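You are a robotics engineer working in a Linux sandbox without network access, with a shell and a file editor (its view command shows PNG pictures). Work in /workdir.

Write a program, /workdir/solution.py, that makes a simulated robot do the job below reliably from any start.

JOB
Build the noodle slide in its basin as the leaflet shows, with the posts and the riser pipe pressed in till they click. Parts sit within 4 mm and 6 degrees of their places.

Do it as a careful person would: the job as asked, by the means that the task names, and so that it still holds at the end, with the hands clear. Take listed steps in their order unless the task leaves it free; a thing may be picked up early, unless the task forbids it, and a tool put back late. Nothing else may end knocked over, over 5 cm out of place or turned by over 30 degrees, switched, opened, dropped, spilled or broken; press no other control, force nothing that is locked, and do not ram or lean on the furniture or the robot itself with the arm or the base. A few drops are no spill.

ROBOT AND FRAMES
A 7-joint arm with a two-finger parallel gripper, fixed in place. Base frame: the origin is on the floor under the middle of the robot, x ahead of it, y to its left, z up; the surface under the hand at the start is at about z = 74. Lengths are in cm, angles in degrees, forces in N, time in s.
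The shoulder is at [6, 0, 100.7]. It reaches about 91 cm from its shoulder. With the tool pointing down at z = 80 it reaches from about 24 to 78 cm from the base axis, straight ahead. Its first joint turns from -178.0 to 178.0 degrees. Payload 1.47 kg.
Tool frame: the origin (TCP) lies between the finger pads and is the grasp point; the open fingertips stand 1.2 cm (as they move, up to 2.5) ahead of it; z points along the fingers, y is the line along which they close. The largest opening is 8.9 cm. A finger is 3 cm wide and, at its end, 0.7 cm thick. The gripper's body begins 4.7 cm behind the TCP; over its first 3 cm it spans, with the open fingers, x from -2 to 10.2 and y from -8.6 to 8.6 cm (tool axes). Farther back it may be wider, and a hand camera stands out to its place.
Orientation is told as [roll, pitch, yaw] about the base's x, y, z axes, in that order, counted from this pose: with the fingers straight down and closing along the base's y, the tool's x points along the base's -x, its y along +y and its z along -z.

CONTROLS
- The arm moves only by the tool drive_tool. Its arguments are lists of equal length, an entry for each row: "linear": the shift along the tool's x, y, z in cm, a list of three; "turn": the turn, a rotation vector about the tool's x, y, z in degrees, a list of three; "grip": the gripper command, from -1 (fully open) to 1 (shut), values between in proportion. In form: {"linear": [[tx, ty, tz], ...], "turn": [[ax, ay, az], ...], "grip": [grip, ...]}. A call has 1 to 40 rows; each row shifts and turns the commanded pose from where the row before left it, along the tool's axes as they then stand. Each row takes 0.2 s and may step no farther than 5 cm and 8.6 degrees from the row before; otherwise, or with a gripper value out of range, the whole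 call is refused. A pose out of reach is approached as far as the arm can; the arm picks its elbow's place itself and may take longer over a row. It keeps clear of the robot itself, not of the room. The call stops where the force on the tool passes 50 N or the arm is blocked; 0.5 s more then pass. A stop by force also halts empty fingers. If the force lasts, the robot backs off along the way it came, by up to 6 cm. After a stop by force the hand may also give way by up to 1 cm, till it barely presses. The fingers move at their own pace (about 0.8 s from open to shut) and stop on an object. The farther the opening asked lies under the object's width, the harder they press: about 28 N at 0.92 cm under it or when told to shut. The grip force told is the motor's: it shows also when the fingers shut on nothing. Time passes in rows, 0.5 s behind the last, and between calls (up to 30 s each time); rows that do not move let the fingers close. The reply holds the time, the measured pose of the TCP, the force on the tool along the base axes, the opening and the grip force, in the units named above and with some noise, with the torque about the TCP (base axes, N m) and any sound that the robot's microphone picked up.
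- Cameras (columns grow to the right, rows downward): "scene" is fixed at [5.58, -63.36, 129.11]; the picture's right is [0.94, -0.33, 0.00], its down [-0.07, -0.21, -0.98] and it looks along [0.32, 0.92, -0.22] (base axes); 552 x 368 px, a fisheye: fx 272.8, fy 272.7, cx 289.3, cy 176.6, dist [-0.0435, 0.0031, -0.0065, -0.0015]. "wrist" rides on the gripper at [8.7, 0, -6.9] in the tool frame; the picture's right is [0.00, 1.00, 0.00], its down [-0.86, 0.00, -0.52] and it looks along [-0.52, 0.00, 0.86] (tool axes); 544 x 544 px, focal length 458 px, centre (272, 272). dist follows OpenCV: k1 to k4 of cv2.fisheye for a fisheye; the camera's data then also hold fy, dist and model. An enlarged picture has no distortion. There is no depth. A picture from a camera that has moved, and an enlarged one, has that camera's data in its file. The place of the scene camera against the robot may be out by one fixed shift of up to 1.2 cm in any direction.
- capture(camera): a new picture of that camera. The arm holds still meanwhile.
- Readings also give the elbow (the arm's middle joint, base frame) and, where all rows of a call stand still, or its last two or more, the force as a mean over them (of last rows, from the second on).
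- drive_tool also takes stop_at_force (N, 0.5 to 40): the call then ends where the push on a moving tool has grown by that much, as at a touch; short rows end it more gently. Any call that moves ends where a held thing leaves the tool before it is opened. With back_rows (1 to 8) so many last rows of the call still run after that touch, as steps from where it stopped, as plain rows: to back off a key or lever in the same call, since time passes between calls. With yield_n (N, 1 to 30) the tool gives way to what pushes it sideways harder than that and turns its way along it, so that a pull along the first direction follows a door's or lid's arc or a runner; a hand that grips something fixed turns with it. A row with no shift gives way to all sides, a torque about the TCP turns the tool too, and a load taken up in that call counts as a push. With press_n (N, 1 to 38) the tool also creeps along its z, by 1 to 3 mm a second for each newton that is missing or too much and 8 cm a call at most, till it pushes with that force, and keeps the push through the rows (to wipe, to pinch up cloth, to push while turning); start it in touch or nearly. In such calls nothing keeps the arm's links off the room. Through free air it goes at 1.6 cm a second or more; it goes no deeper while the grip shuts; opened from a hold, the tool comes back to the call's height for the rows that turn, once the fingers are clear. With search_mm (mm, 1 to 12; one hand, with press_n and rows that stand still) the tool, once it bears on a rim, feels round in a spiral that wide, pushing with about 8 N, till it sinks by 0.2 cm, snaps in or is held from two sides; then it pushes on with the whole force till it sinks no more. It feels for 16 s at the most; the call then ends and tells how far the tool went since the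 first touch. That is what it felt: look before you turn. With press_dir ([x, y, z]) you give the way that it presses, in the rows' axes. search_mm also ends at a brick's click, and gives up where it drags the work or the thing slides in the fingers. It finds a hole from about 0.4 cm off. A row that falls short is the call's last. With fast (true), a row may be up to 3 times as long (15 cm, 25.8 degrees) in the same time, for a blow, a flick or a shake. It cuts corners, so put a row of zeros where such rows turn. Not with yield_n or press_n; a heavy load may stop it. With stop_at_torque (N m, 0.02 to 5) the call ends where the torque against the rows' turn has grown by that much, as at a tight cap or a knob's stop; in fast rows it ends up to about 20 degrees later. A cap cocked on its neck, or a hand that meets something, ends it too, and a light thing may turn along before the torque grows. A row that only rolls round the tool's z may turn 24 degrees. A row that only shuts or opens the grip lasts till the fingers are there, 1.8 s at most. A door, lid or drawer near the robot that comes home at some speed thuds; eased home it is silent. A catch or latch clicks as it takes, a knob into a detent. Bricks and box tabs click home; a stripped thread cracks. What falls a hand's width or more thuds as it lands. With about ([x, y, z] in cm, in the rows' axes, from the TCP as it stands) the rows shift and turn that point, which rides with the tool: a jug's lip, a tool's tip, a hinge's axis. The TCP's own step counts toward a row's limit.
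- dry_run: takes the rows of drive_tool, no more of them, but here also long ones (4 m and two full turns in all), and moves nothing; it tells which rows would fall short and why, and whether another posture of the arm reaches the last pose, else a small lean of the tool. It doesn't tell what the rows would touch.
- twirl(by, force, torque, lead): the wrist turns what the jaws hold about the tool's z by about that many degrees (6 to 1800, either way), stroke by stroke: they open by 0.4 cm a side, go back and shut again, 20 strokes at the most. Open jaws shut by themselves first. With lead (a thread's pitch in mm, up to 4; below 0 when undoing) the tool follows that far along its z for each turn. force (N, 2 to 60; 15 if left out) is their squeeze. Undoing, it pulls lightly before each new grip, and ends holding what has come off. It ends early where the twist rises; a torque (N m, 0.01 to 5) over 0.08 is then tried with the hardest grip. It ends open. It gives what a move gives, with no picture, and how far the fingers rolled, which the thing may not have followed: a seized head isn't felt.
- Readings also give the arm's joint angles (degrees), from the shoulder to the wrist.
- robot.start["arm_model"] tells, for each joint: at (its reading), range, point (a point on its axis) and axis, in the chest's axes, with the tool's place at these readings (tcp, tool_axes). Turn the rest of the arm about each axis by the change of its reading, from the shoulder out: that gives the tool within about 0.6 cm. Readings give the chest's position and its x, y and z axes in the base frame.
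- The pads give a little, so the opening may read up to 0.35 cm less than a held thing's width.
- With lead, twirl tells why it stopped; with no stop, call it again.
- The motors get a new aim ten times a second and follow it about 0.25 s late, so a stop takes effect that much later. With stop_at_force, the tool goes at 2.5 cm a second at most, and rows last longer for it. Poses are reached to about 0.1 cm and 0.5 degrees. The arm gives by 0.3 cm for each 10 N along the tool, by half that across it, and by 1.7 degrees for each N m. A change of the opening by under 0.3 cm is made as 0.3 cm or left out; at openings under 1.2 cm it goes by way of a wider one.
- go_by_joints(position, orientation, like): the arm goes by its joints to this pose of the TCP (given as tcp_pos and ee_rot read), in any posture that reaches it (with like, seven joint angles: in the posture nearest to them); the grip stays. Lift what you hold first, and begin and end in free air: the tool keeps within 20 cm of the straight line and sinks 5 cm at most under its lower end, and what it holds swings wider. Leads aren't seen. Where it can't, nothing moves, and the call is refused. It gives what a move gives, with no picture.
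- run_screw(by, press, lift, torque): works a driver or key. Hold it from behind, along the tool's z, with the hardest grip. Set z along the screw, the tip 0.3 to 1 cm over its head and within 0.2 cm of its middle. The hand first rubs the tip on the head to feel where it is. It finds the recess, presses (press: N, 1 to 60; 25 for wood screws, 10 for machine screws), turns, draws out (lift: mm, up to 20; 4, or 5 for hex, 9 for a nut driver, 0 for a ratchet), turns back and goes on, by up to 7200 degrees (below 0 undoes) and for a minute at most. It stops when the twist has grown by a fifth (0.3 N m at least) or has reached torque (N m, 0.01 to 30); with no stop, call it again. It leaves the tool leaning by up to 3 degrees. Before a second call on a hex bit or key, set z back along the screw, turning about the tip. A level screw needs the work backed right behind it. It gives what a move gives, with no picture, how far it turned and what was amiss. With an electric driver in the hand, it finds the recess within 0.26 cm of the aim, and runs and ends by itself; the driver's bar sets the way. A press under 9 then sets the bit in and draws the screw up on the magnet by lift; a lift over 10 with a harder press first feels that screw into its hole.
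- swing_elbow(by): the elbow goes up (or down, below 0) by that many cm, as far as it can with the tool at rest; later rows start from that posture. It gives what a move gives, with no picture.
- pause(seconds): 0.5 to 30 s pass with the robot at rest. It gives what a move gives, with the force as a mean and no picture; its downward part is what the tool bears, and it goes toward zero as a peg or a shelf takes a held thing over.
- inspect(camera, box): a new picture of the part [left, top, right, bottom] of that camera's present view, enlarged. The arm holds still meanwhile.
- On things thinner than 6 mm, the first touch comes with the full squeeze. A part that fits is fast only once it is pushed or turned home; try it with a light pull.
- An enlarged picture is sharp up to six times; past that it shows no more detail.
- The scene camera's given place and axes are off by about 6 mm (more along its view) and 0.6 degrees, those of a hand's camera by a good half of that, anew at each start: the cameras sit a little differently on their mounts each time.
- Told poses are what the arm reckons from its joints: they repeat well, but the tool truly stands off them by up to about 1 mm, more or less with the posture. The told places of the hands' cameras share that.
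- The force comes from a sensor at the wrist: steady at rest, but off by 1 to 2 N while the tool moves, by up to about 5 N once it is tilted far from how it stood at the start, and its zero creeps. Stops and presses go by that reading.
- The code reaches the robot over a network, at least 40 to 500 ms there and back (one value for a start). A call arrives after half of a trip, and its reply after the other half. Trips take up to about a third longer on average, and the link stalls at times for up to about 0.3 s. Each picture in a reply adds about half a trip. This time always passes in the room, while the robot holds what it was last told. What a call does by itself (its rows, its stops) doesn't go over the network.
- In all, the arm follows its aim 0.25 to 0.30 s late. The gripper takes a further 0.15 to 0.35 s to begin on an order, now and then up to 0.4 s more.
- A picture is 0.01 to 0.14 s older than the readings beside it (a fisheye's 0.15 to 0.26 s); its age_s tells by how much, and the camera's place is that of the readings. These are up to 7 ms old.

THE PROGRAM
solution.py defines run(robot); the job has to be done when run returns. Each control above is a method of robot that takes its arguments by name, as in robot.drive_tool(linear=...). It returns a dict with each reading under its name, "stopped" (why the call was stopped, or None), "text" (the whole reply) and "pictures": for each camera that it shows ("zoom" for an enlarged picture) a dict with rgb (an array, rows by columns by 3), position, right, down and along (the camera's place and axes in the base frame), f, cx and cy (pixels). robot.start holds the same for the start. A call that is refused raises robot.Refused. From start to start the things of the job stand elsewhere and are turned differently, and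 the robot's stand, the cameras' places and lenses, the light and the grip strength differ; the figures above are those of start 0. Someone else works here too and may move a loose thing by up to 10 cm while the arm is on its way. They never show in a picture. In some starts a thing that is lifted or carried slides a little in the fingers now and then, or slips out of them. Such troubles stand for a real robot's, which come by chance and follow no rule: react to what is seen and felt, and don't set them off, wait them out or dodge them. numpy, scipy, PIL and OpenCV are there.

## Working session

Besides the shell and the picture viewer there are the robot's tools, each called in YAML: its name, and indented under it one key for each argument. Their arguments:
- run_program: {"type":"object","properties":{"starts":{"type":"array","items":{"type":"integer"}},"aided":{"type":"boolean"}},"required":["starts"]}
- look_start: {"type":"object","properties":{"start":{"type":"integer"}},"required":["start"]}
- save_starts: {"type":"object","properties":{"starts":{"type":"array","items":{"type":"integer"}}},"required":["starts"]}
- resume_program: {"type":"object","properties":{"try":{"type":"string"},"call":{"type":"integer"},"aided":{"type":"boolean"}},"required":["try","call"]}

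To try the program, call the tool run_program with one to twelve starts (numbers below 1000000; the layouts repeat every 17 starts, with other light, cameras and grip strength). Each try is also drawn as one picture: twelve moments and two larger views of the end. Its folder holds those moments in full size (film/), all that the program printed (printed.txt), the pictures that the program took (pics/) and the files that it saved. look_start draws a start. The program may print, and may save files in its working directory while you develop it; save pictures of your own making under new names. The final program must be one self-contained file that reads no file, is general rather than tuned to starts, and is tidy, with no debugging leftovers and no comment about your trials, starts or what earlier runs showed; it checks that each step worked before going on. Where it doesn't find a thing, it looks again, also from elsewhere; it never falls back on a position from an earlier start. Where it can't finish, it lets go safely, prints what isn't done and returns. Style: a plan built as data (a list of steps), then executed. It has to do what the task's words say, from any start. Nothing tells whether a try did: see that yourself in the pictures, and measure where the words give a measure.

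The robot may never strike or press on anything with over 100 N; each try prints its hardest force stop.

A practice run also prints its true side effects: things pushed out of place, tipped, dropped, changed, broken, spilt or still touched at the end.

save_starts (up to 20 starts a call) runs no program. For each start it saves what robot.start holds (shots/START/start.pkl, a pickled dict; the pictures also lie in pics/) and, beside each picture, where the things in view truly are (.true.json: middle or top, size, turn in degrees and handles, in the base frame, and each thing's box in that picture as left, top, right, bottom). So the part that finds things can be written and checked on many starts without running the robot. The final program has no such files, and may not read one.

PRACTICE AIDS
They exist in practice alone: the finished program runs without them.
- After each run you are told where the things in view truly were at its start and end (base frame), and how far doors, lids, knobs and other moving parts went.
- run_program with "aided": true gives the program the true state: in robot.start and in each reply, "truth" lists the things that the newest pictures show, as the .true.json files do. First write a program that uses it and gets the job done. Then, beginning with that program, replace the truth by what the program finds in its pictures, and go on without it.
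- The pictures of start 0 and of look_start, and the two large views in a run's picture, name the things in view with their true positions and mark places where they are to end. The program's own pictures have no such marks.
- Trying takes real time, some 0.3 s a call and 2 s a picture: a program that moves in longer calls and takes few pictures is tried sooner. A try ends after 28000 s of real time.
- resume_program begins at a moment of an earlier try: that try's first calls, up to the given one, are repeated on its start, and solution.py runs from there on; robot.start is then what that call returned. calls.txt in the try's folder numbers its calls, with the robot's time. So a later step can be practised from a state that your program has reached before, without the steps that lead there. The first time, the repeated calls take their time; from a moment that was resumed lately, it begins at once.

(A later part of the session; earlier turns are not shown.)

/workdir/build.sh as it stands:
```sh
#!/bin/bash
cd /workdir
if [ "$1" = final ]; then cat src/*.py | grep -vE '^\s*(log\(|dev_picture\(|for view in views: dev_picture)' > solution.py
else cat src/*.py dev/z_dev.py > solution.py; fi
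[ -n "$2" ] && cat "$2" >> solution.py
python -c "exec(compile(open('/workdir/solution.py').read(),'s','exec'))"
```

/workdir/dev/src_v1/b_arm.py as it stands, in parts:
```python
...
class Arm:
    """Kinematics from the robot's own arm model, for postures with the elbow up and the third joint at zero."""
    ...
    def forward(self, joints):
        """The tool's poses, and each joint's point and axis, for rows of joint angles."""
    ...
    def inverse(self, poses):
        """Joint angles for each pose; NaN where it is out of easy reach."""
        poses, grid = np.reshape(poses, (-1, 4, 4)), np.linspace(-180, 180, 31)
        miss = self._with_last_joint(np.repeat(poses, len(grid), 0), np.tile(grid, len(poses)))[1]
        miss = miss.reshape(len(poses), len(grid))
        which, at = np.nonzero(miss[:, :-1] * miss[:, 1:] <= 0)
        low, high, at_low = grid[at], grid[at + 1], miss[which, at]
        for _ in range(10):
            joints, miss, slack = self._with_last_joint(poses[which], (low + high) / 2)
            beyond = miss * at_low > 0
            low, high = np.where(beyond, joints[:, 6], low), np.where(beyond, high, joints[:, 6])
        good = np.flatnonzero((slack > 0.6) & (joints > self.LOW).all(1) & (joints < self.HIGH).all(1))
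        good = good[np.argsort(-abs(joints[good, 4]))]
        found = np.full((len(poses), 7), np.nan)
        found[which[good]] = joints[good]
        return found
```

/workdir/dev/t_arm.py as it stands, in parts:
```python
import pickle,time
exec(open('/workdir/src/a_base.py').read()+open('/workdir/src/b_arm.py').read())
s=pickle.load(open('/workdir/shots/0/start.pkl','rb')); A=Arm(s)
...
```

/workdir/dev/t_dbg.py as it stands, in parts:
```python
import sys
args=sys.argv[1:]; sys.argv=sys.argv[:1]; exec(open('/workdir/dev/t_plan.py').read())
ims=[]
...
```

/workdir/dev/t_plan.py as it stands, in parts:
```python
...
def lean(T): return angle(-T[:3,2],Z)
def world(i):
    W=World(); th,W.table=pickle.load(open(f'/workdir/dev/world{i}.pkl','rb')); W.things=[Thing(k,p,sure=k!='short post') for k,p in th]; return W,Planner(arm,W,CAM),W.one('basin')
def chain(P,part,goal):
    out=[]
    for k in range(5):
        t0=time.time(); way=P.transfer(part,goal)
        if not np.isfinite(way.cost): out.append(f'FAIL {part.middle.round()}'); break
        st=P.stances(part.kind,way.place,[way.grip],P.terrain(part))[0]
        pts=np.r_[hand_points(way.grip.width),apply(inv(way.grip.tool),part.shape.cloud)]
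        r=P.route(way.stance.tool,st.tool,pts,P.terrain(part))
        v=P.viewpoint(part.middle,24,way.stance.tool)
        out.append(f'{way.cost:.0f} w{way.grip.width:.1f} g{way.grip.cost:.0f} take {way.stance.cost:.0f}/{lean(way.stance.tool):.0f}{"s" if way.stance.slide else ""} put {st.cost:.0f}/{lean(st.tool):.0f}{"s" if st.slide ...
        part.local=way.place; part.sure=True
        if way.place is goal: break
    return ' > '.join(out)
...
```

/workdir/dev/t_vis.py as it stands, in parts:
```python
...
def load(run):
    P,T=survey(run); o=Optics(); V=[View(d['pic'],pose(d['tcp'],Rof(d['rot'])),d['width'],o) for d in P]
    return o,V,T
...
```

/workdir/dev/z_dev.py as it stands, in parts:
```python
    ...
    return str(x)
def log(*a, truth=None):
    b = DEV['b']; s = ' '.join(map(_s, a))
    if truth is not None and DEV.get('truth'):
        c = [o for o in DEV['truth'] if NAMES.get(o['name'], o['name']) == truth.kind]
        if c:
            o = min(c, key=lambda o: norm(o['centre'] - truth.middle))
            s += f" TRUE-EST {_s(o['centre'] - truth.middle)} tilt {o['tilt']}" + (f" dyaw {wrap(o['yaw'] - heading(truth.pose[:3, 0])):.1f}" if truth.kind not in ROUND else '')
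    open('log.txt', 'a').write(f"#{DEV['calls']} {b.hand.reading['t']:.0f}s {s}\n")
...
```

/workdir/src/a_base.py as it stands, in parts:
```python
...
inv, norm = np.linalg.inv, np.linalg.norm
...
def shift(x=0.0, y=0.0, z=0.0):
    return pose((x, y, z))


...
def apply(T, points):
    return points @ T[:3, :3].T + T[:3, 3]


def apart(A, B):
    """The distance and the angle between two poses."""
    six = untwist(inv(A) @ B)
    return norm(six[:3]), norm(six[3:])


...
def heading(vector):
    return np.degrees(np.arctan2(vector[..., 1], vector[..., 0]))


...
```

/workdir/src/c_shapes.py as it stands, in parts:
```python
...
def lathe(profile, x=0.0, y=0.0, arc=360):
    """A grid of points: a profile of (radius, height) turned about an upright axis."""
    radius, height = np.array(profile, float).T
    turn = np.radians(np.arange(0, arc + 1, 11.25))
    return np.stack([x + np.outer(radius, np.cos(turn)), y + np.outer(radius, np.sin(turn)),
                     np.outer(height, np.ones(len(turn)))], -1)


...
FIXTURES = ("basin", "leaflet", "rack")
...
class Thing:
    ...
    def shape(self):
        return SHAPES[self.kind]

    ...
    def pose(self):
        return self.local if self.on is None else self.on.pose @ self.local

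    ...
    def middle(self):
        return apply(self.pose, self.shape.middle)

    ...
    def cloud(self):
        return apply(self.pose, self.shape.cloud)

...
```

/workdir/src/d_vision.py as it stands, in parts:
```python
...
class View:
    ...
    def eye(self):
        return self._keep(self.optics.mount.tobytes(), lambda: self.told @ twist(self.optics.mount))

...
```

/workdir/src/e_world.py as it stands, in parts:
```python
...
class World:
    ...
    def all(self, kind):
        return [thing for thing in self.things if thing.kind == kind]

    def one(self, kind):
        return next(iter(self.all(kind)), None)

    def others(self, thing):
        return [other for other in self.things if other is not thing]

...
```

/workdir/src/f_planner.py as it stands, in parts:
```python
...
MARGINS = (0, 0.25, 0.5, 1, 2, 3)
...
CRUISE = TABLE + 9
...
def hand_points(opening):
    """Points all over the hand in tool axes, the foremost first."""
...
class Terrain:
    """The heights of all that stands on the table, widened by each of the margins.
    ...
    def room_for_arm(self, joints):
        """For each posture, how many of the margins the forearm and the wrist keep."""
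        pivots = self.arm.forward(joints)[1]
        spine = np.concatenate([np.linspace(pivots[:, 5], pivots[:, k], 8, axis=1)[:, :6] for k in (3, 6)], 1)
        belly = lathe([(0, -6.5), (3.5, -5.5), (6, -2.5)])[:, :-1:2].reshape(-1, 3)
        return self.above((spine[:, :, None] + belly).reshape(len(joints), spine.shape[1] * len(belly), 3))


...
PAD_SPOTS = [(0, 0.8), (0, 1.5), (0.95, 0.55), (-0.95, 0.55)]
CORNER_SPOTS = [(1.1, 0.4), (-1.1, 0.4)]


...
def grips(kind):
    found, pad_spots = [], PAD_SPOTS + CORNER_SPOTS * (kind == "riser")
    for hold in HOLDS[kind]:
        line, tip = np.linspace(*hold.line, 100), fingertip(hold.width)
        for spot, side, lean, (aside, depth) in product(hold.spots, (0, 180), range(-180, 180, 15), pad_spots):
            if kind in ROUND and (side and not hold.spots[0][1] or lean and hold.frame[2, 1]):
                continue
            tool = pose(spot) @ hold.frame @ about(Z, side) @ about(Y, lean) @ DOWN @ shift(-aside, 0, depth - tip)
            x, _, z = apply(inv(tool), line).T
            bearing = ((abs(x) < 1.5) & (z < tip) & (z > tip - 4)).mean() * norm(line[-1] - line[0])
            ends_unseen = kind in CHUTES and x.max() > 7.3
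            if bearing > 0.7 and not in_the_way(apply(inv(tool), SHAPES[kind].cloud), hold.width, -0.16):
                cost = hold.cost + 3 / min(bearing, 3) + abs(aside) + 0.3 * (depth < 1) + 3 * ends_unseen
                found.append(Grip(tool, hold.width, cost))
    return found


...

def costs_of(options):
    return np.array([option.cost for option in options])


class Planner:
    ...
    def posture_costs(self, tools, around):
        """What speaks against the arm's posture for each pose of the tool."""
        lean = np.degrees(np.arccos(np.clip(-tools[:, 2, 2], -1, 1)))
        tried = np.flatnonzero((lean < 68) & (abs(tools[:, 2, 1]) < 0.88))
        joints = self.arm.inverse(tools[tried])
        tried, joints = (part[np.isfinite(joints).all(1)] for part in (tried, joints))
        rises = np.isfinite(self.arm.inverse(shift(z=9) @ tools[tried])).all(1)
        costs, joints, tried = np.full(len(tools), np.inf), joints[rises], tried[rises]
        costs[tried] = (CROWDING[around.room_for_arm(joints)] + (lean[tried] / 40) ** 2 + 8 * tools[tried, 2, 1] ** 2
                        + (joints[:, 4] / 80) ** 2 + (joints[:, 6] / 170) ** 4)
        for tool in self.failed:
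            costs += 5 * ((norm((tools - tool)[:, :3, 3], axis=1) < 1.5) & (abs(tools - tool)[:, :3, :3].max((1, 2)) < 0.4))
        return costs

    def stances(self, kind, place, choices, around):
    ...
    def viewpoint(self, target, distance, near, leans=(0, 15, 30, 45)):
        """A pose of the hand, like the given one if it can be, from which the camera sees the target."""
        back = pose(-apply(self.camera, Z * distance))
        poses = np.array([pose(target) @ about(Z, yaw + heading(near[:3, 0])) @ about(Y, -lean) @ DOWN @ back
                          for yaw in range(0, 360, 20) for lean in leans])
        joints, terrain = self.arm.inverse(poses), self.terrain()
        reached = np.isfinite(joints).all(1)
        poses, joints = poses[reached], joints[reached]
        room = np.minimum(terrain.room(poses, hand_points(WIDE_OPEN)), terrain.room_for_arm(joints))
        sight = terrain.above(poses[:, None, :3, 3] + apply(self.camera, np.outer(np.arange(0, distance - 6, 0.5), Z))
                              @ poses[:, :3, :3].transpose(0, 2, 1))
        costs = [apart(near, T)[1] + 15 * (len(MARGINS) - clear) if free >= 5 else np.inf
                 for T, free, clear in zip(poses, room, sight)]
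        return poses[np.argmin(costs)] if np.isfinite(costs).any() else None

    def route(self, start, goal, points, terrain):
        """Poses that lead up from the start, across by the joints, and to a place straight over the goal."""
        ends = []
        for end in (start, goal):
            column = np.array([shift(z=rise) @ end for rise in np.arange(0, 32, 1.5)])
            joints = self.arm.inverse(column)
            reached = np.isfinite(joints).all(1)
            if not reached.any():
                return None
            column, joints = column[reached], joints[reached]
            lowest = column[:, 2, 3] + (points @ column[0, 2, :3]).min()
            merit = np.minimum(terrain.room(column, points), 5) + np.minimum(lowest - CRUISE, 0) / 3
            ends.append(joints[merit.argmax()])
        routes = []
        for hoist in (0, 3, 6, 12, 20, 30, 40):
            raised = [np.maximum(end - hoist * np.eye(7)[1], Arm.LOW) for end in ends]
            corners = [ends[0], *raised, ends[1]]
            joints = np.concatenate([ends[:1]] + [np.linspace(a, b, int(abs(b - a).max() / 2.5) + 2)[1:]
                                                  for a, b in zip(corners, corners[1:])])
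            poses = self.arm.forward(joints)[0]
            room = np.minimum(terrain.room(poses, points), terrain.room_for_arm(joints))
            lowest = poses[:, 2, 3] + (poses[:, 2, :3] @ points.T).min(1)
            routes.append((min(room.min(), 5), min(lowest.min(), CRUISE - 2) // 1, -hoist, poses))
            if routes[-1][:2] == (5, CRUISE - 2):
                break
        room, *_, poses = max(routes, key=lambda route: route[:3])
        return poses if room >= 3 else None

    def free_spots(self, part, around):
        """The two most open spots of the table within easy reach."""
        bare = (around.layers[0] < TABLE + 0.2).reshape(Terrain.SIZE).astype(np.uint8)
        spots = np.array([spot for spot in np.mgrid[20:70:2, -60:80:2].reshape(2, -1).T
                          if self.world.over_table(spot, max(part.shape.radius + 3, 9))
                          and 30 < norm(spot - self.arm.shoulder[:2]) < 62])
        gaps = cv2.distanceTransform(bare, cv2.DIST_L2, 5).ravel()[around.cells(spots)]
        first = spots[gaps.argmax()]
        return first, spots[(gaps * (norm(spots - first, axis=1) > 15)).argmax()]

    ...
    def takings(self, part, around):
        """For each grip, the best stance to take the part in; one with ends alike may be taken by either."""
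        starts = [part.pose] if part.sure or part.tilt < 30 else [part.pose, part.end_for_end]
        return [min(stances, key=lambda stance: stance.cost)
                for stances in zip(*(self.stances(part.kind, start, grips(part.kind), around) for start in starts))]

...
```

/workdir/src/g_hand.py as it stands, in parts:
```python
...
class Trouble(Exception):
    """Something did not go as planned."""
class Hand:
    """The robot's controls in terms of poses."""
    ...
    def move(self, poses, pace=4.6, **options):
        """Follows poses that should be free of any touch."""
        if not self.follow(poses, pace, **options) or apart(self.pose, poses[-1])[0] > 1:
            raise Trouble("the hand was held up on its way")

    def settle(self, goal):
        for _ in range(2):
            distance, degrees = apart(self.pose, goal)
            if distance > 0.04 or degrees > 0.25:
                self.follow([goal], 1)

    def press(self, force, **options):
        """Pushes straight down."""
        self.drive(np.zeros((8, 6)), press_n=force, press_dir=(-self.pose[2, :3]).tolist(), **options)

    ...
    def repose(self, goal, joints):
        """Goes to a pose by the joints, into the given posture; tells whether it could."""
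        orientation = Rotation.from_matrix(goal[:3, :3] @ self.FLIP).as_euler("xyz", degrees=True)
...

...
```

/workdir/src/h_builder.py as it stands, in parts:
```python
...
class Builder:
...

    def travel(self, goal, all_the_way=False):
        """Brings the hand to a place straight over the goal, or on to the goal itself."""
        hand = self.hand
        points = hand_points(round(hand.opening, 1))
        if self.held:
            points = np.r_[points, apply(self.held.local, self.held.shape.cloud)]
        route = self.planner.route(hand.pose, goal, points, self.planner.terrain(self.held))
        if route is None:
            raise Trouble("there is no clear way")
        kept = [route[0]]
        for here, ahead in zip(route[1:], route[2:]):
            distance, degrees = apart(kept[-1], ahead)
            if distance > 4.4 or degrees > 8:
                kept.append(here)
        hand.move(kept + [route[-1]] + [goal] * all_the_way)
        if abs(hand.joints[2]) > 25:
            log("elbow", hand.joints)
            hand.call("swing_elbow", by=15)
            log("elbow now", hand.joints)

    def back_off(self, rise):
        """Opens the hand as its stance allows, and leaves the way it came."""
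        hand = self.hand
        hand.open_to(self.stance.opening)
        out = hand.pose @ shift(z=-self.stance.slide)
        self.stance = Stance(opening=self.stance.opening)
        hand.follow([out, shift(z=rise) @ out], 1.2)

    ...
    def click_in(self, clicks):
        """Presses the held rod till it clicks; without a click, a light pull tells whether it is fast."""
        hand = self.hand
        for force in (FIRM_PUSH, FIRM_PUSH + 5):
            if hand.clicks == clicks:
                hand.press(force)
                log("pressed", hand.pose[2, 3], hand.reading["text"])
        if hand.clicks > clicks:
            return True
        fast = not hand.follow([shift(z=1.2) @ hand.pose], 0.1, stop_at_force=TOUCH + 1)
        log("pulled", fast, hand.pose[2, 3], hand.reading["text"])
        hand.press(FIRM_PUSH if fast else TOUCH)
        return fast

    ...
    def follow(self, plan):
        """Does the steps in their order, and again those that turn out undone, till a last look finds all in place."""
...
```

```bash
cd /workdir; cat > dev/t_armshape.py <<'EOF'
from lib import *
arm=Arm(pickle.load(open('/workdir/shots/0/start.pkl','rb')))
d=pickle.load(open('/workdir/runs/015_start3/probe.pkl','rb'))
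q=np.array(d['start']['joint angles'])
T,P,A=arm.forward(q); print(T[0].round(2)); print(P[0].round(1)); print(A[0].round(2))
print('planned',arm.inverse(T)); T2,P2,A2=arm.forward(arm.inverse(T)); print(P2[0].round(1))
print(arm.points.round(2), arm.tool.round(2))
top=np.array([57.5,-16.5,89.8])
for j in (3,4,5,6): 
    v=top-P[0,j]; print(j, 'along',v@A[0,j], 'radial', norm(np.cross(v,A[0,j])))
z=d['z']['pictures']['zoom']; im=z['rgb'].copy()
def pr(p): 
    v=p-z['position']; return (z['f']*v@z['right']/(v@z['along'])+z['cx'], z['f']*v@z['down']/(v@z['along'])+z['cy'])
z={k:np.array(v) for k,v in z.items()}
for p in list(P[0])+[top]: cv2.circle(im,tuple(int(a) for a in pr(p)),3,(255,0,0),-1)
cv2.imwrite('/workdir/pics/a.png',im[...,::-1])
EOF
cd dev; python t_armshape.py
```

```text
[[ 5.500e-01  5.900e-01  5.900e-01  7.948e+01]
 [ 4.200e-01 -8.000e-01  4.200e-01 -1.178e+01]
 [ 7.200e-01  2.000e-02 -6.900e-01  7.976e+01]
 [ 0.000e+00  0.000e+00  0.000e+00  1.000e+00]]
[[  6.    0.  100.7]
 [  6.    0.  100.7]
 [ 26.7 -11.8 117.7]
 [ 30.1 -11.6 113.7]
 [ 60.9 -15.7  97.3]
 [ 60.9 -15.7  97.3]
 [ 70.6 -18.1  90.1]]
[[ 0.    0.    1.  ]
 [ 0.5   0.87  0.  ]
 [ 0.71 -0.4   0.58]
 [ 0.28  0.91  0.29]
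 [ 0.77 -0.03 -0.64]
 [ 0.61  0.32  0.72]
 [ 0.59  0.42 -0.69]]
planned [[ -15.55011355   52.8677813    -0.           77.32172789   67.56791639
    37.58684217 -104.33203125]]
[[  6.    0.  100.7]
 [  6.    0.  100.7]
 [ 28.5  -6.3 118.4]
 [ 31.5  -7.1 114.2]
 [ 61.6 -15.5  98. ]
 [ 61.6 -15.5  98. ]
 [ 70.6 -18.1  90.1]]
[[  5.99   0.   100.69]
 [  5.99   0.   100.69]
 [  5.99   0.   130.  ]
 [ 11.24   0.   129.99]
 [  3.49   0.   164.24]
 [  3.49   0.   164.24]
 [ -4.11   0.   173.94]] [[ -1.    -0.    -0.    -4.11]
 [  0.    -1.     0.     0.  ]
 [ -0.     0.     1.   188.92]
 [  0.     0.     0.     1.  ]]
3 along -3.862809890398272 radial 36.437755701330765
4 along 2.175239652740509 radial 7.973573105885726
5 along -7.742370155266075 radial 2.892272463065032
6 along -6.884394156422926 radial 11.31327567391603
```

View /workdir/pics/a.png

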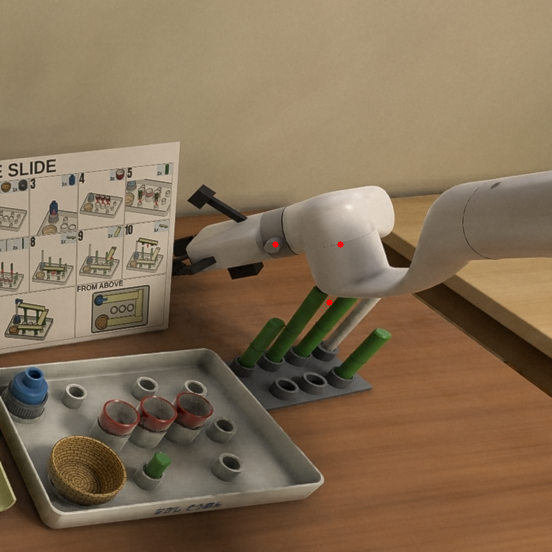

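```bash
cd /workdir; cat > /tmp/probe.py <<'EOF'

def run(robot):
    hand, arm = Hand(robot), Arm(robot.start)
    def show(tag): print(tag, round(hand.reading['t'],1), hand.joints, 'plan', arm.inverse(hand.pose)[0].round(), hand.reading['stopped'])
    show('start')
    hand.follow([shift(-5,0,18) @ hand.pose]); show('up')
    T = hand.pose
    print(hand.repose(T, arm.inverse(T)[0])); show('reposed'); print(hand.reading['text'])
    for q in ([0,0,0,90,0,90,0],[40,10,0,90,30,70,-100],[60,20,0,100,70,30,120],[-20,-10,0,120,-60,20,140], [20,-20,0,130,100,10,-60]):
        q=np.array(q,float); T=arm.forward(q)[0][0]; print(T[:3,3].round())
        print(hand.repose(T,q), np.round(apart(hand.pose,T),2)); show('went')
        d=min(15,T[2,3]-100)
        hand.follow([shift(z=-d) @ hand.pose],1); show(f'down {d:.0f}')
        hand.follow([shift(z=d) @ hand.pose]); show('up')
EOF
./build.sh final /tmp/probe.py
```

```text
(no output)
```

resume_program:
  try: "014_start3"
  call: 235
  aided: true

```text
start 3: the program ran to its end; ended at 552 s after 17 calls; force stops 0; side effects: none; picture: runs/016_start3/film.png
truly, at the start (base frame, cm): noodle basin middle [47.7, 11.6, 76.1], turned -91.0 degrees; long chute middle [50.2, 35.7, 76.7], turned -180.0 degrees; short chute middle [50.0, 50.6, 76.5], turned 178.0 degrees; long chute middle [49.8, 43.8, 76.7], turned 179.0 degrees; relish dish middle [35.5, 62.0, 75.6], turned 72.0 degrees; relish dish middle [30.0, 54.8, 75.6], turned 99.0 degrees; relish dish middle [27.2, 45.3, 75.6], turned 42.0 degrees; pump screen middle [41.0, -26.7, 75.8], turned -165.0 degrees; water pump middle [31.3, -12.4, 77.6], turned 163.0 degrees; pump spout middle [56.9, 60.0, 75.8], turned -129.0 degrees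; noodle strainer middle [41.8, -17.2, 76.2], turned -91.0 degrees; short post middle [64.4, -37.2, 75.0], turned -157.0 degrees; short post middle [78.4, -11.0, 75.0], turned -141.0 degrees; medium post middle [52.9, -24.4, 80.0], turned -85.0 degrees; medium post middle [57.0, -11.5, 80.0], turned -85.0 degrees; tall post middle [57.4, -16.5, 82.3], turned -85.0 degrees
truly, at the end (base frame, cm): noodle basin middle [47.7, 11.6, 76.1], turned -91.0 degrees; long chute middle [50.2, 35.7, 76.7], turned -180.0 degrees; short chute middle [50.0, 50.6, 76.5], turned 178.0 degrees; long chute middle [49.8, 43.8, 76.7], turned 179.0 degrees; relish dish middle [47.8, 15.7, 79.2], turned -19.0 degrees; relish dish middle [47.8, 10.4, 79.2], turned 115.0 degrees; relish dish middle [47.7, 5.2, 79.2], turned 97.0 degrees; pump screen middle [55.0, 24.9, 76.6], turned -104.0 degrees; water pump middle [55.0, 25.0, 78.4], turned -149.0 degrees; pump spout middle [56.9, 60.0, 75.8], turned -129.0 degrees; noodle strainer middle [41.8, 22.9, 77.0], turned 64.0 degrees; short post middle [40.8, 13.9, 77.5], turned 143.0 degrees; medium post middle [52.9, -24.4, 80.0], turned -85.0 degrees; medium post middle [57.0, -11.5, 80.0], turned -85.0 degrees; tall post middle [57.5, -16.5, 82.3], turned -86.0 degrees; tall post middle [57.9, -21.5, 82.3], turned -85.0 degrees
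  53.   -0.   77.   67.   38. -104.] stopped in row 9: the arm was blocked (forearm on something outside); the commanded pose is now the measured one
up 508.2 [-33.3  28.6  19.5  92.2  44.4  39.7 -84.9] plan [-18.  28.  -0.  91.  55.  45. -90.] None
True
reposed 509.4 [-19.1  27.5   1.3  91.3  54.6  44.7 -89.7] plan [-18.  28.  -0.  91.  55.  45. -90.] None
t: 509.4
tcp_pos: [74.36, -11.82, 97.58]
ee_rot: [1.1, 46.1, -142.8]
ft_force: [-0.1, 0.8, -0.4]
ft_torque: [-0.05, -0.08, -0.09]
gripper_width: 8.88
gripper_force: 0.1
joint angles: [-19.1, 27.5, 1.3, 91.3, 54.6, 44.7, -89.7]
elbow: [23.2, -5.81, 124.3]
chest position: [-0.02, -0.0, 100.69]
chest axes: [[1.0, 0.0, 0.0], [0.0, 1.0, 0.0], [0.0, 0.0, 1.0]]
hardest press of base, trunk or arm so far: 53 N
stops so far: 1
[ 53.   0. 113.]
True [0.01 0.38]
went 512.0 [ 1.9 -0.3 -2.  90.5  0.2 89.6 -0.1] plan [-0. -0. -0. 90.  0. 90. -0.] None
down 13 515.5 [  1.8  -1.1  -1.9 112.7   0.2  68.2  -0.2] plan [ -0.  -1.  -0. 113.   0.  68.  -0.] None
up 516.8 [ 1.8 -0.3 -1.8 90.4  0.2 89.6 -0.1] plan [-0. -0. -0. 90.  0. 90. -0.] None
[ 43.  45. 110.]
True [0.04 0.2 ]
went 519.6 [ 37.2  10.    3.1  90.2  29.5  69.7 -99.8] plan [  40.   10.    0.   90.   30.   70. -100.] None
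down 10 522.4 [  36.9   12.     4.6  103.1   33.    56.3 -107.3] plan [  41.   12.    0.  103.   34.   57. -108.] None
up 523.7 [ 35.8  10.    4.7  90.   29.1  69.7 -99.4] plan [  40.   10.    0.   90.   30.   70. -100.] None
[ 36.  63. 102.]
True [0.02 0.19]
went 528.8 [ 56.6  20.1   4.  100.   68.4  29.3 120.6] plan [ 60.  20.   0. 100.  70.  30. 120.] None
down 2 529.9 [ 56.   21.3   4.9 100.6  71.1  28.3 117.3] plan [ 60.  21.   0. 100.  73.  30. 117.] None
up 530.8 [ 56.4  20.1   4.2 100.1  68.3  29.3 120.6] plan [ 60.  20.   0. 100.  70.  30. 120.] None
[ 61. -21. 117.]
True [0.1  0.34]
went 534.9 [-18.4 -10.1  -1.4 120.  -60.1  20.3 140.3] plan [-20. -10.  -0. 120. -60.  20. 140.] None
down 15 539.9 [-114.3  -32.8   86.2  136.7  -25.8  -15.9  130.3] plan [ -2.  11.  -0. 125.  73. -34.  22.] None
up 541.4 [-76.4 -18.4  51.2 124.3 -26.2   9.7 116.4] plan [-20. -10.  -0. 120. -60.  20. 140.] None
[ 57.  15. 116.]
True [0.03 0.34]
went 546.5 [ 18.3 -20.1   1.4 130.1  99.5  10.5 -58.9] plan [ -5. -10.  -0. 128. -80. -34. 110.] None
down 15 550.4 [   8.1   -9.4    5.8  138.2  140.2   25.6 -103.7] plan [  0.   6.   0. 147. -38. -50.  61.] None
up 551.9 [ 19.1 -20.    0.7 130.1  99.3  10.3 -59.1] plan [ -5. -10.  -0. 128. -80. -34. 109.] None
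```

```bash
cd /workdir; cat runs/016_start3/printed.txt
```

```text
start 506.4 [-29.7  54.6  21.2  79.3  47.2  28.2 -96.7] plan [ -16.   53.   -0.   77.   67.   38. -104.] stopped in row 9: the arm was blocked (forearm on something outside); the commanded pose is now the measured one
up 508.2 [-33.3  28.6  19.5  92.2  44.4  39.7 -84.9] plan [-18.  28.  -0.  91.  55.  45. -90.] None
True
reposed 509.4 [-19.1  27.5   1.3  91.3  54.6  44.7 -89.7] plan [-18.  28.  -0.  91.  55.  45. -90.] None
t: 509.4
tcp_pos: [74.36, -11.82, 97.58]
ee_rot: [1.1, 46.1, -142.8]
ft_force: [-0.1, 0.8, -0.4]
ft_torque: [-0.05, -0.08, -0.09]
gripper_width: 8.88
gripper_force: 0.1
joint angles: [-19.1, 27.5, 1.3, 91.3, 54.6, 44.7, -89.7]
elbow: [23.2, -5.81, 124.3]
chest position: [-0.02, -0.0, 100.69]
chest axes: [[1.0, 0.0, 0.0], [0.0, 1.0, 0.0], [0.0, 0.0, 1.0]]
hardest press of base, trunk or arm so far: 53 N
stops so far: 1
[ 53.   0. 113.]
True [0.01 0.38]
went 512.0 [ 1.9 -0.3 -2.  90.5  0.2 89.6 -0.1] plan [-0. -0. -0. 90.  0. 90. -0.] None
down 13 515.5 [  1.8  -1.1  -1.9 112.7   0.2  68.2  -0.2] plan [ -0.  -1.  -0. 113.   0.  68.  -0.] None
up 516.8 [ 1.8 -0.3 -1.8 90.4  0.2 89.6 -0.1] plan [-0. -0. -0. 90.  0. 90. -0.] None
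[ 43.  45. 110.]
True [0.04 0.2 ]
went 519.6 [ 37.2  10.    3.1  90.2  29.5  69.7 -99.8] plan [  40.   10.    0.   90.   30.   70. -100.] None
down 10 522.4 [  36.9   12.     4.6  103.1   33.    56.3 -107.3] plan [  41.   12.    0.  103.   34.   57. -108.] None
up 523.7 [ 35.8  10.    4.7  90.   29.1  69.7 -99.4] plan [  40.   10.    0.   90.   30.   70. -100.] None
[ 36.  63. 102.]
True [0.02 0.19]
went 528.8 [ 56.6  20.1   4.  100.   68.4  29.3 120.6] plan [ 60.  20.   0. 100.  70.  30. 120.] None
down 2 529.9 [ 56.   21.3   4.9 100.6  71.1  28.3 117.3] plan [ 60.  21.   0. 100.  73.  30. 117.] None
up 530.8 [ 56.4  20.1   4.2 100.1  68.3  29.3 120.6] plan [ 60.  20.   0. 100.  70.  30. 120.] None
[ 61. -21. 117.]
True [0.1  0.34]
went 534.9 [-18.4 -10.1  -1.4 120.  -60.1  20.3 140.3] plan [-20. -10.  -0. 120. -60.  20. 140.] None
down 15 539.9 [-114.3  -32.8   86.2  136.7  -25.8  -15.9  130.3] plan [ -2.  11.  -0. 125.  73. -34.  22.] None
up 541.4 [-76.4 -18.4  51.2 124.3 -26.2   9.7 116.4] plan [-20. -10.  -0. 120. -60.  20. 140.] None
[ 57.  15. 116.]
True [0.03 0.34]
went 546.5 [ 18.3 -20.1   1.4 130.1  99.5  10.5 -58.9] plan [ -5. -10.  -0. 128. -80. -34. 110.] None
down 15 550.4 [   8.1   -9.4    5.8  138.2  140.2   25.6 -103.7] plan [  0.   6.   0. 147. -38. -50.  61.] None
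up 551.9 [ 19.1 -20.    0.7 130.1  99.3  10.3 -59.1] plan [ -5. -10.  -0. 128. -80. -34. 109.] None
```

```bash
cd /workdir; grep -h pulled runs/014_start*/log.txt | cut -c1-150; python - <<'EOF'
import re
def sub(f,a,b):
    s=open(f).read(); assert s.count(a)==1,(f,a,s.count(a)); open(f,'w').write(s.replace(a,b))
f='/workdir/src/b_arm.py'
sub(f,'''        good = np.flatnonzero((slack > 0.6) & (joints > self.LOW).all(1) & (joints < self.HIGH).all(1))
''','''        wrist_bent = abs(joints[:, 5]) > 10
        good = np.flatnonzero((slack > 0.8) & wrist_bent & (joints > self.LOW).all(1) & (joints < self.HIGH).all(1))
''')
s=open(f).read().rstrip('\n')+'''

    def spine(self, joints):
        """For each posture, the middles of balls that fill the forearm, its bow to one side, and the wrist."""
        _, points, axes = self.forward(joints)
        wrist, along, across = points[:, 5], axes[:, 4], axes[:, 5]
        return np.stack([wrist - back * along for back in (15, 20, 25, 30)]
                        + [wrist - back * along - 4 * across for back in (0, 4, 8, 12)]
                        + [wrist + 1.5 * across, (wrist + points[:, 6]) / 2]
                        + [points[:, 6] - back * axes[:, 6] for back in (6, 11)], 1)
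'''
open(f,'w').write(s)

f='/workdir/src/f_planner.py'
sub(f,'''        pivots = self.arm.forward(joints)[1]
        spine = np.concatenate([np.linspace(pivots[:, 5], pivots[:, k], 8, axis=1)[:, :6] for k in (3, 6)], 1)
        belly = lathe([(0, -6.5), (3.5, -5.5), (6, -2.5)])[:, :-1:2].reshape(-1, 3)
''','''        spine = self.arm.spine(joints)
        belly = lathe([(1.2, -5.9), (2.6, -5.5), (4, -4.6), (5.4, -2.6)])[:, :-1:2].reshape(-1, 3)
''')
sub(f,'''        rises = np.isfinite(self.arm.inverse(shift(z=9) @ tools[tried])).all(1)
''','''        rises = (abs(self.arm.inverse(shift(z=8) @ tools[tried]) - joints) < 45).all(1)
''')
sub(f,'''        for tool in self.failed:
            costs += 5 * ((norm((tools - tool)[:, :3, 3], axis=1) < 1.5) & (abs(tools - tool)[:, :3, :3].max((1, 2)) < 0.4))
        return costs
''','''        return costs + 5 * self.failures(tools)

    def failures(self, tools):
        """For each pose of the tool, how often one like it has led to trouble."""
        gaps = abs(tools[:, None] - np.reshape(self.failed, (-1, 4, 4)))
        return (gaps < np.array([0.4, 0.4, 0.4, 1.5])).all((2, 3)).sum(1)
''')
sub(f,'''        costs = [apart(near, T)[1] + 15 * (len(MARGINS) - clear) if free >= 5 else np.inf
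                 for T, free, clear in zip(poses, room, sight)]
''','''        costs = [apart(near, T)[1] + 15 * (len(MARGINS) - clear) if free >= 5 else np.inf
                 for T, free, clear in zip(poses, room, sight)] + 90 * self.failures(poses)
''')
s=open(f).read()
a=s.index('    def route('); b=s.index('    def free_spots(')
s=s[:a]+'''    def overhead(self, tool, points, terrain):
        """The first pose straight over this one at which these points are well clear, and the joints for it."""
        column = np.array([shift(z=rise) @ tool for rise in np.arange(0, 32, 1.5)])
        joints = self.arm.inverse(column)
        column = column[np.logical_and.accumulate(np.r_[True, (abs(np.diff(joints, axis=0)) < 15).all(1)])]
        lowest = column[:, 2, 3] + (points @ tool[2, :3]).min()
        best = np.argmax(np.minimum(terrain.room(column, points), 5) + np.minimum(lowest - CRUISE, 0) / 3)
        return column[best], joints[best]

    def route(self, start, end, points, terrain):
        """Postures that lead from one to another by straight moves of the joints, hoisted as far as need be."""
        routes = []
        for hoist in (0, 3, 6, 12, 20, 30, 40):
            corners = [start, *(joints - hoist * np.eye(7)[1] for joints in (start, end)), end]
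            joints = between(corners, 2.5)
            poses = self.arm.forward(joints)[0]
            room = np.minimum(terrain.room(poses, points), terrain.room_for_arm(joints))
            lowest = poses[:, 2, 3] + (poses[:, 2, :3] @ points.T).min(1)
            across = room[len(between(corners[:2], 2.5)):]
            routes.append((across.min(initial=5), room.min(initial=5), lowest.min(initial=CRUISE - 2) // 1, -hoist, corners))
            if routes[-1][:3] == (5, 5, CRUISE - 2):
                break
        room, *_, corners = max(routes, key=lambda route: route[:4])
        return between(corners, np.array([60, 45, 60, 60, 90, 70, 120])) if room >= 2 else None

'''+s[b:]
s=s.replace('''def costs_of(options):''','''def between(corners, steps):
    """Postures on straight lines through the corners, the first left out, no farther apart than these steps."""
    return np.concatenate([np.linspace(a, b, int(np.ceil(max(abs(b - a) / steps))) + 1)[1:]
                           for a, b in zip(corners, corners[1:])])


def costs_of(options):''')
open(f,'w').write(s)

f='/workdir/src/h_builder.py'
s=open(f).read()
a=s.index('    def travel('); b=s.index('    def back_off(')
s=s[:a]+'''    def travel(self, goal, all_the_way=False):
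        """Brings the hand to a place straight over the goal, or on to the goal itself."""
        hand, planner = self.hand, self.planner
        points, terrain = hand_points(round(hand.opening, 1)), planner.terrain(self.held)
        if self.held:
            points = np.r_[points, apply(self.held.local, self.held.shape.cloud)]
        hand.settle(planner.overhead(hand.pose, points, terrain)[0], 4.6, 1)
        end = planner.overhead(goal, points, terrain)[1]
        route = planner.route(hand.joints, end, points, terrain) if np.isfinite(end).all() else None
        if route is None or not all(hand.repose(self.arm.forward(joints)[0][0], joints) for joints in route):
            planner.failed.append(goal)
            raise Trouble("there is no clear way")
        if abs(hand.joints - end).max() > 12: log("posture", hand.joints, end)
        if all_the_way:
            hand.move([goal])

'''+s[b:]
s=s.replace('''        hand.settle(planner.overhead(hand.pose, points, terrain)[0], 4.6, 1)
''','''        clear = planner.overhead(hand.pose, points, terrain)[0]
        if clear[2, 3] > hand.pose[2, 3]:
            hand.follow([clear])
''').replace('''        if abs(hand.joints - end).max() > 12: log("posture", hand.joints, end)
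''','''        log("posture", hand.joints, end, when=abs(hand.joints - end).max() > 12)
''')
s=s.replace('''            return True
        fast = not hand.follow''','''            return True
        hand.press(1)
        fast = not hand.follow''')
open(f,'w').write(s)
sub('/workdir/dev/z_dev.py','def log(*a, truth=None):\n','def log(*a, truth=None, when=True):\n    if not when: return\n')
sub('/workdir/dev/t_plan.py','''r=P.route(way.stance.tool,st.tool,pts,P.terrain(part))''','''ter=P.terrain(part); r=P.route(P.overhead(way.stance.tool,pts,ter)[1],P.overhead(st.tool,pts,ter)[1],pts,ter)''')
EOF
cd dev; export OMP_NUM_THREADS=1; (python t_plan.py x 0 1 2 3 4 5 > /tmp/a.txt 2>&1 &  python t_plan.py x 6 7 8 9 10 11 > /tmp/b.txt 2>&1; wait); cat /tmp/a.txt /tmp/b.txt
```

```text
#218 495s pulled True 79.75 F: [0.7, -0.3, 0.3] | w: 1.99 | stopped in row 2: touch
#266 601s pulled True 79.73 F: [0.8, -0.3, 0.0] | w: 1.99 | stopped in row 2: touch
#230 496s pulled True 79.59 F: [0.7, 0.2, 0.7] | w: 2.0 | stopped in row 2: touch
#222 470s pulled True 79.55 F: [-0.1, -0.5, -0.5] | w: 2.0 | stopped in row 2: touch
0
   short post 14 w2.0 g3 take 1/30 put 2/60 STAGE0 9.6s > 2 w2.0 g1 take 0/0 put 1/0 2.0s
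1
   short post 14 w2.0 g3 take 1/30 put 2/60 STAGE0 9.9s > 2 w2.0 g1 take 0/0 put 1/0 2.0s
   short post 17 w2.0 g3 take 4/30 put 2/60 STAGE0 10.0s > 2 w2.0 g1 take 0/0 put 1/0 2.0s
2
   short post 10 w2.0 g3 take 2/45 put 5/45 1.4s
   short post 15 w2.0 g1 take 0/0 put 0/0 STAGE90 9.9s > 8 w2.0 g4 take 3/60 put 1/30 1.1s
3
   short post 15 w2.0 g1 take 0/0 put 0/0 STAGE90 10.1s > 8 w2.0 g3 take 2/60 put 2/30 1.2s
   short post FAIL [ 78. -11.  75.]
4
   short post 12 w2.0 g3 take 2/45 put 7/45 1.3s
   short post 14 w2.0 g3 take 1/30 put 3/60 STAGE0 9.7s > 2 w2.0 g1 take 0/0 put 1/0 2.1s
   short chute 16 w0.5 g12 take 3/32 put 2/32 15.2s
5
   short post 17 w2.0 g2 take 1/15 put 0/15 STAGE90 9.7s > 8 w2.0 g3 take 2/60 put 2/30 1.1s
6
   short post 16 w2.0 g1 take 0/0 put 0/0 STAGE90 10.3s > 8 w2.0 g3 take 3/60 put 2/30 1.2s
7
   short post 18 w2.0 g2 take 2/0 put 0/0 STAGE90 9.7s > 8 w2.0 g4 take 3/60 put 1/30 1.2s
   spout 15 w6.2 g5 take 1/30 put 1/30 STAGE0 2.4s > 2 w2.6 g1 take 0/0 put 1/0 0.4s
8
   short post 12 w2.0 g3 take 6/45 put 3/45 9.9s
9
   short post 12 w2.0 g3 take 7/60 put 2/30 1.3s
   short post 15 w2.0 g1 take 0/0 put 0/0 STAGE90 10.1s > 8 w2.0 g4 take 3/60 put 1/30 1.2s
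10
   short post 17 w2.0 g2 take 2/0 put 0/0 STAGE90 10.3s > 7 w2.0 g3 take 2/60 put 2/30 1.2s
11
   short post 10 w2.0 g3 take 3/45 put 4/45 1.5s
   spout 16 w6.2 g5 take 2/45 put 1/45 STAGE0 2.3s > 1 w2.6 g1 take 0/0 put 0/0 0.4s
```

```bash
cd /workdir/dev; grep -c pulled ../runs/014_start*/log.txt; cat > /tmp/t3.py <<'EOF'
import sys; sys.argv=['x']; sys.path.insert(0,'/workdir/dev')
from t_plan import *
W,P,b=world(3)
for t in W.things: print(t.kind,t.middle.round(1),round(heading(t.pose[:3,0])), t.pose[:3,2].round(2))
part=[p for p in W.all('short post') if p.middle[0]>70][0]
L=W.one('leaflet'); print(apply(L.pose,L.shape.corners)[[0,5,10,15,20,25,30,35]].round(1), L.cloud.min(0), L.cloud.max(0))
for name,things in dict(none=[],leaf=[L],fix=[t for t in W.things if t.kind in FIXTURES],all=W.others(part)).items():
    ter=Terrain(things,arm); S=P.takings(part,ter); G=grips(part.kind)
    c=costs_of(S)+costs_of(G); print(name, np.isfinite(c).sum())
    for i in np.argsort(c)[:4]:
        if np.isfinite(c[i]): print('   ',round(c[i],1),G[i].width,round(lean(S[i].tool)),S[i].tool[:3,0].round(2),S[i].tool[:3,2].round(2),arm.inverse(S[i].tool)[0].round())
EOF
python /tmp/t3.py
```

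```text
../runs/014_start0/log.txt:0
../runs/014_start1/log.txt:2
../runs/014_start2/log.txt:1
../runs/014_start3/log.txt:1
basin [47.8 11.5 76.1] -91 [-0. -0.  1.]
leaflet [76.3 15.5 87.4] 3 [-0. -0.  1.]
rack [ 55.1 -19.3  75.3] -86 [-0.  0.  1.]
long chute [50.2 43.7 76.7] 180 [-0.  0.  1.]
long chute [50.3 35.6 76.7] -179 [-0. -0.  1.]
short chute [50.3 50.5 76.6] 178 [0. 0. 1.]
strainer [ 41.8 -17.4  76.2] 10 [-0.  0.  1.]
pump [ 31.2 -12.5  77.7] 1 [-0. -0.  1.]
spout [57.1 60.  75.8] -130 [-0. -0.  1.]
dish [30.3 54.6 75.6] 1 [0. 0. 1.]
dish [35.7 61.8 75.6] -1 [ 0. -0.  1.]
dish [27.6 45.1 75.6] 2 [0. 0. 1.]
screen [ 41.  -26.8  75.8] -4 [ 0. -0.  1.]
riser [ 58.2 -26.5  83.2] -86 [0. 0. 1.]
tall post [ 57.8 -21.6  82.3] -86 [-0.    0.01  1.  ]
tall post [ 57.4 -16.6  82.3] -86 [-0.01  0.    1.  ]
medium post [ 52.8 -24.5  80. ] -86 [ 0.   -0.01  1.  ]
medium post [ 57.1 -11.6  80. ] -86 [-0.02 -0.01  1.  ]
short post [ 64.5 -37.3  75. ] -65 [-0.35  0.94 -0.  ]
short post [ 78.4 -11.2  75. ] -52 [-0.6  0.8 -0. ]
[[ 66.5  14.9  74.9]
 [ 66.5  14.9  74.9]
 [ 65.5  35.9  74.8]
 [ 67.7  -6.   74.8]
 [ 80.1  36.7 100.7]
 [ 82.6  -5.2 100.6]
 [ 81.3  15.7 100.6]
 [ 81.3  15.7 100.6]] [65.22695699 -6.03996843 74.        ] [ 87.40579843  36.71275767 100.72095449]
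none 50
    2.6 2.0 15 [ 0.58 -0.77  0.26] [ 0.16 -0.21 -0.97] [ -6.  59.  -0.  63. -15.  49.  56.]
    2.6 2.0 15 [ 0.58 -0.77  0.26] [ 0.16 -0.21 -0.97] [ -6.  59.  -0.  63. -15.  49.  56.]
    2.6 2.0 15 [ 0.58 -0.77  0.26] [ 0.16 -0.21 -0.97] [ -5.  57.  -0.  66. -15.  48.  57.]
    2.6 2.0 15 [ 0.58 -0.77  0.26] [ 0.16 -0.21 -0.97] [ -5.  57.  -0.  66. -15.  48.  57.]
leaf 1
    11.0 5.5 60 [0.4  0.3  0.87] [ 0.69  0.52 -0.5 ] [ -19.   55.   -0.   82.   91.   46. -129.]
fix 1
    11.0 5.5 60 [0.4  0.3  0.87] [ 0.69  0.52 -0.5 ] [ -19.   55.   -0.   82.   91.   46. -129.]
all 0
```

```bash
cd /workdir; cat > dev/ed.py <<'EOF'
def sub(f,a,b):
    f=f if f.startswith('/') else '/workdir/src/'+f+'.py'
    s=open(f).read(); assert s.count(a)==1,(f,a,s.count(a)); open(f,'w').write(s.replace(a,b))
def span(f,a,b,new):
    f=f if f.startswith('/') else '/workdir/src/'+f+'.py'
    s=open(f).read(); assert s.count(a)==1,(f,a,s.count(a)); i=s.index(a); j=s.index(b,i+1) if b else len(s); open(f,'w').write(s[:i]+new+s[j:])
EOF
cd dev; python - <<'EOF'
from ed import *
sub('b_arm','''                        + [wrist + 1.5 * across, (wrist + points[:, 6]) / 2]
                        + [points[:, 6] - back * axes[:, 6] for back in (6, 11)], 1)
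''','''                        + [wrist + 1.5 * across, (wrist + points[:, 6] - 9.7 * axes[:, 6]) / 2], 1)
''')
sub('f_planner','''CORNER_SPOTS = [(1.1, 0.4), (-1.1, 0.4)]
''','''TIP_SPOTS = {"riser": [(1.1, 0.4), (-1.1, 0.4)], "short post": [(0, 0.3), (1.1, 0.2), (-1.1, 0.2)]}
''')
sub('f_planner','''PAD_SPOTS + CORNER_SPOTS * (kind == "riser")''','''PAD_SPOTS + TIP_SPOTS.get(kind, [])''')
sub('f_planner','''0.3 * (depth < 1) + 3''','''0.3 * (depth < 1) + 3 * (depth < 0.35) + 3''')
EOF
python /tmp/t3.py | tail -16
```

```text
    2.6 2.0 15 [ 0.58 -0.77  0.26] [ 0.16 -0.21 -0.97] [ -5.  57.  -0.  66. -15.  48.  57.]
leaf 18
    6.4 2.0 15 [ 0.6 -0.8  0. ] [ 0.21  0.16 -0.97] [-13.  62.  -0.  57.  14.  52.  32.]
    6.4 2.0 15 [ 0.6 -0.8  0. ] [ 0.21  0.16 -0.97] [-13.  62.  -0.  57.  14.  52.  32.]
    6.8 2.0 15 [ 0.6 -0.8  0. ] [ 0.21  0.16 -0.97] [-13.  64.  -0.  54.  14.  54.  32.]
    6.8 2.0 15 [ 0.6 -0.8  0. ] [ 0.21  0.16 -0.97] [-13.  64.  -0.  54.  14.  54.  32.]
fix 18
    6.4 2.0 15 [ 0.6 -0.8  0. ] [ 0.21  0.16 -0.97] [-13.  62.  -0.  57.  14.  52.  32.]
    6.4 2.0 15 [ 0.6 -0.8  0. ] [ 0.21  0.16 -0.97] [-13.  62.  -0.  57.  14.  52.  32.]
    6.8 2.0 15 [ 0.6 -0.8  0. ] [ 0.21  0.16 -0.97] [-13.  64.  -0.  54.  14.  54.  32.]
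    6.8 2.0 15 [ 0.6 -0.8  0. ] [ 0.21  0.16 -0.97] [-13.  64.  -0.  54.  14.  54.  32.]
all 16
    6.4 2.0 15 [ 0.6 -0.8  0. ] [ 0.21  0.16 -0.97] [-13.  62.  -0.  57.  14.  52.  32.]
    6.4 2.0 15 [ 0.6 -0.8  0. ] [ 0.21  0.16 -0.97] [-13.  62.  -0.  57.  14.  52.  32.]
    6.8 2.0 15 [ 0.6 -0.8  0. ] [ 0.21  0.16 -0.97] [-13.  64.  -0.  54.  14.  54.  32.]
    6.8 2.0 15 [ 0.6 -0.8  0. ] [ 0.21  0.16 -0.97] [-13.  64.  -0.  54.  14.  54.  32.]
```

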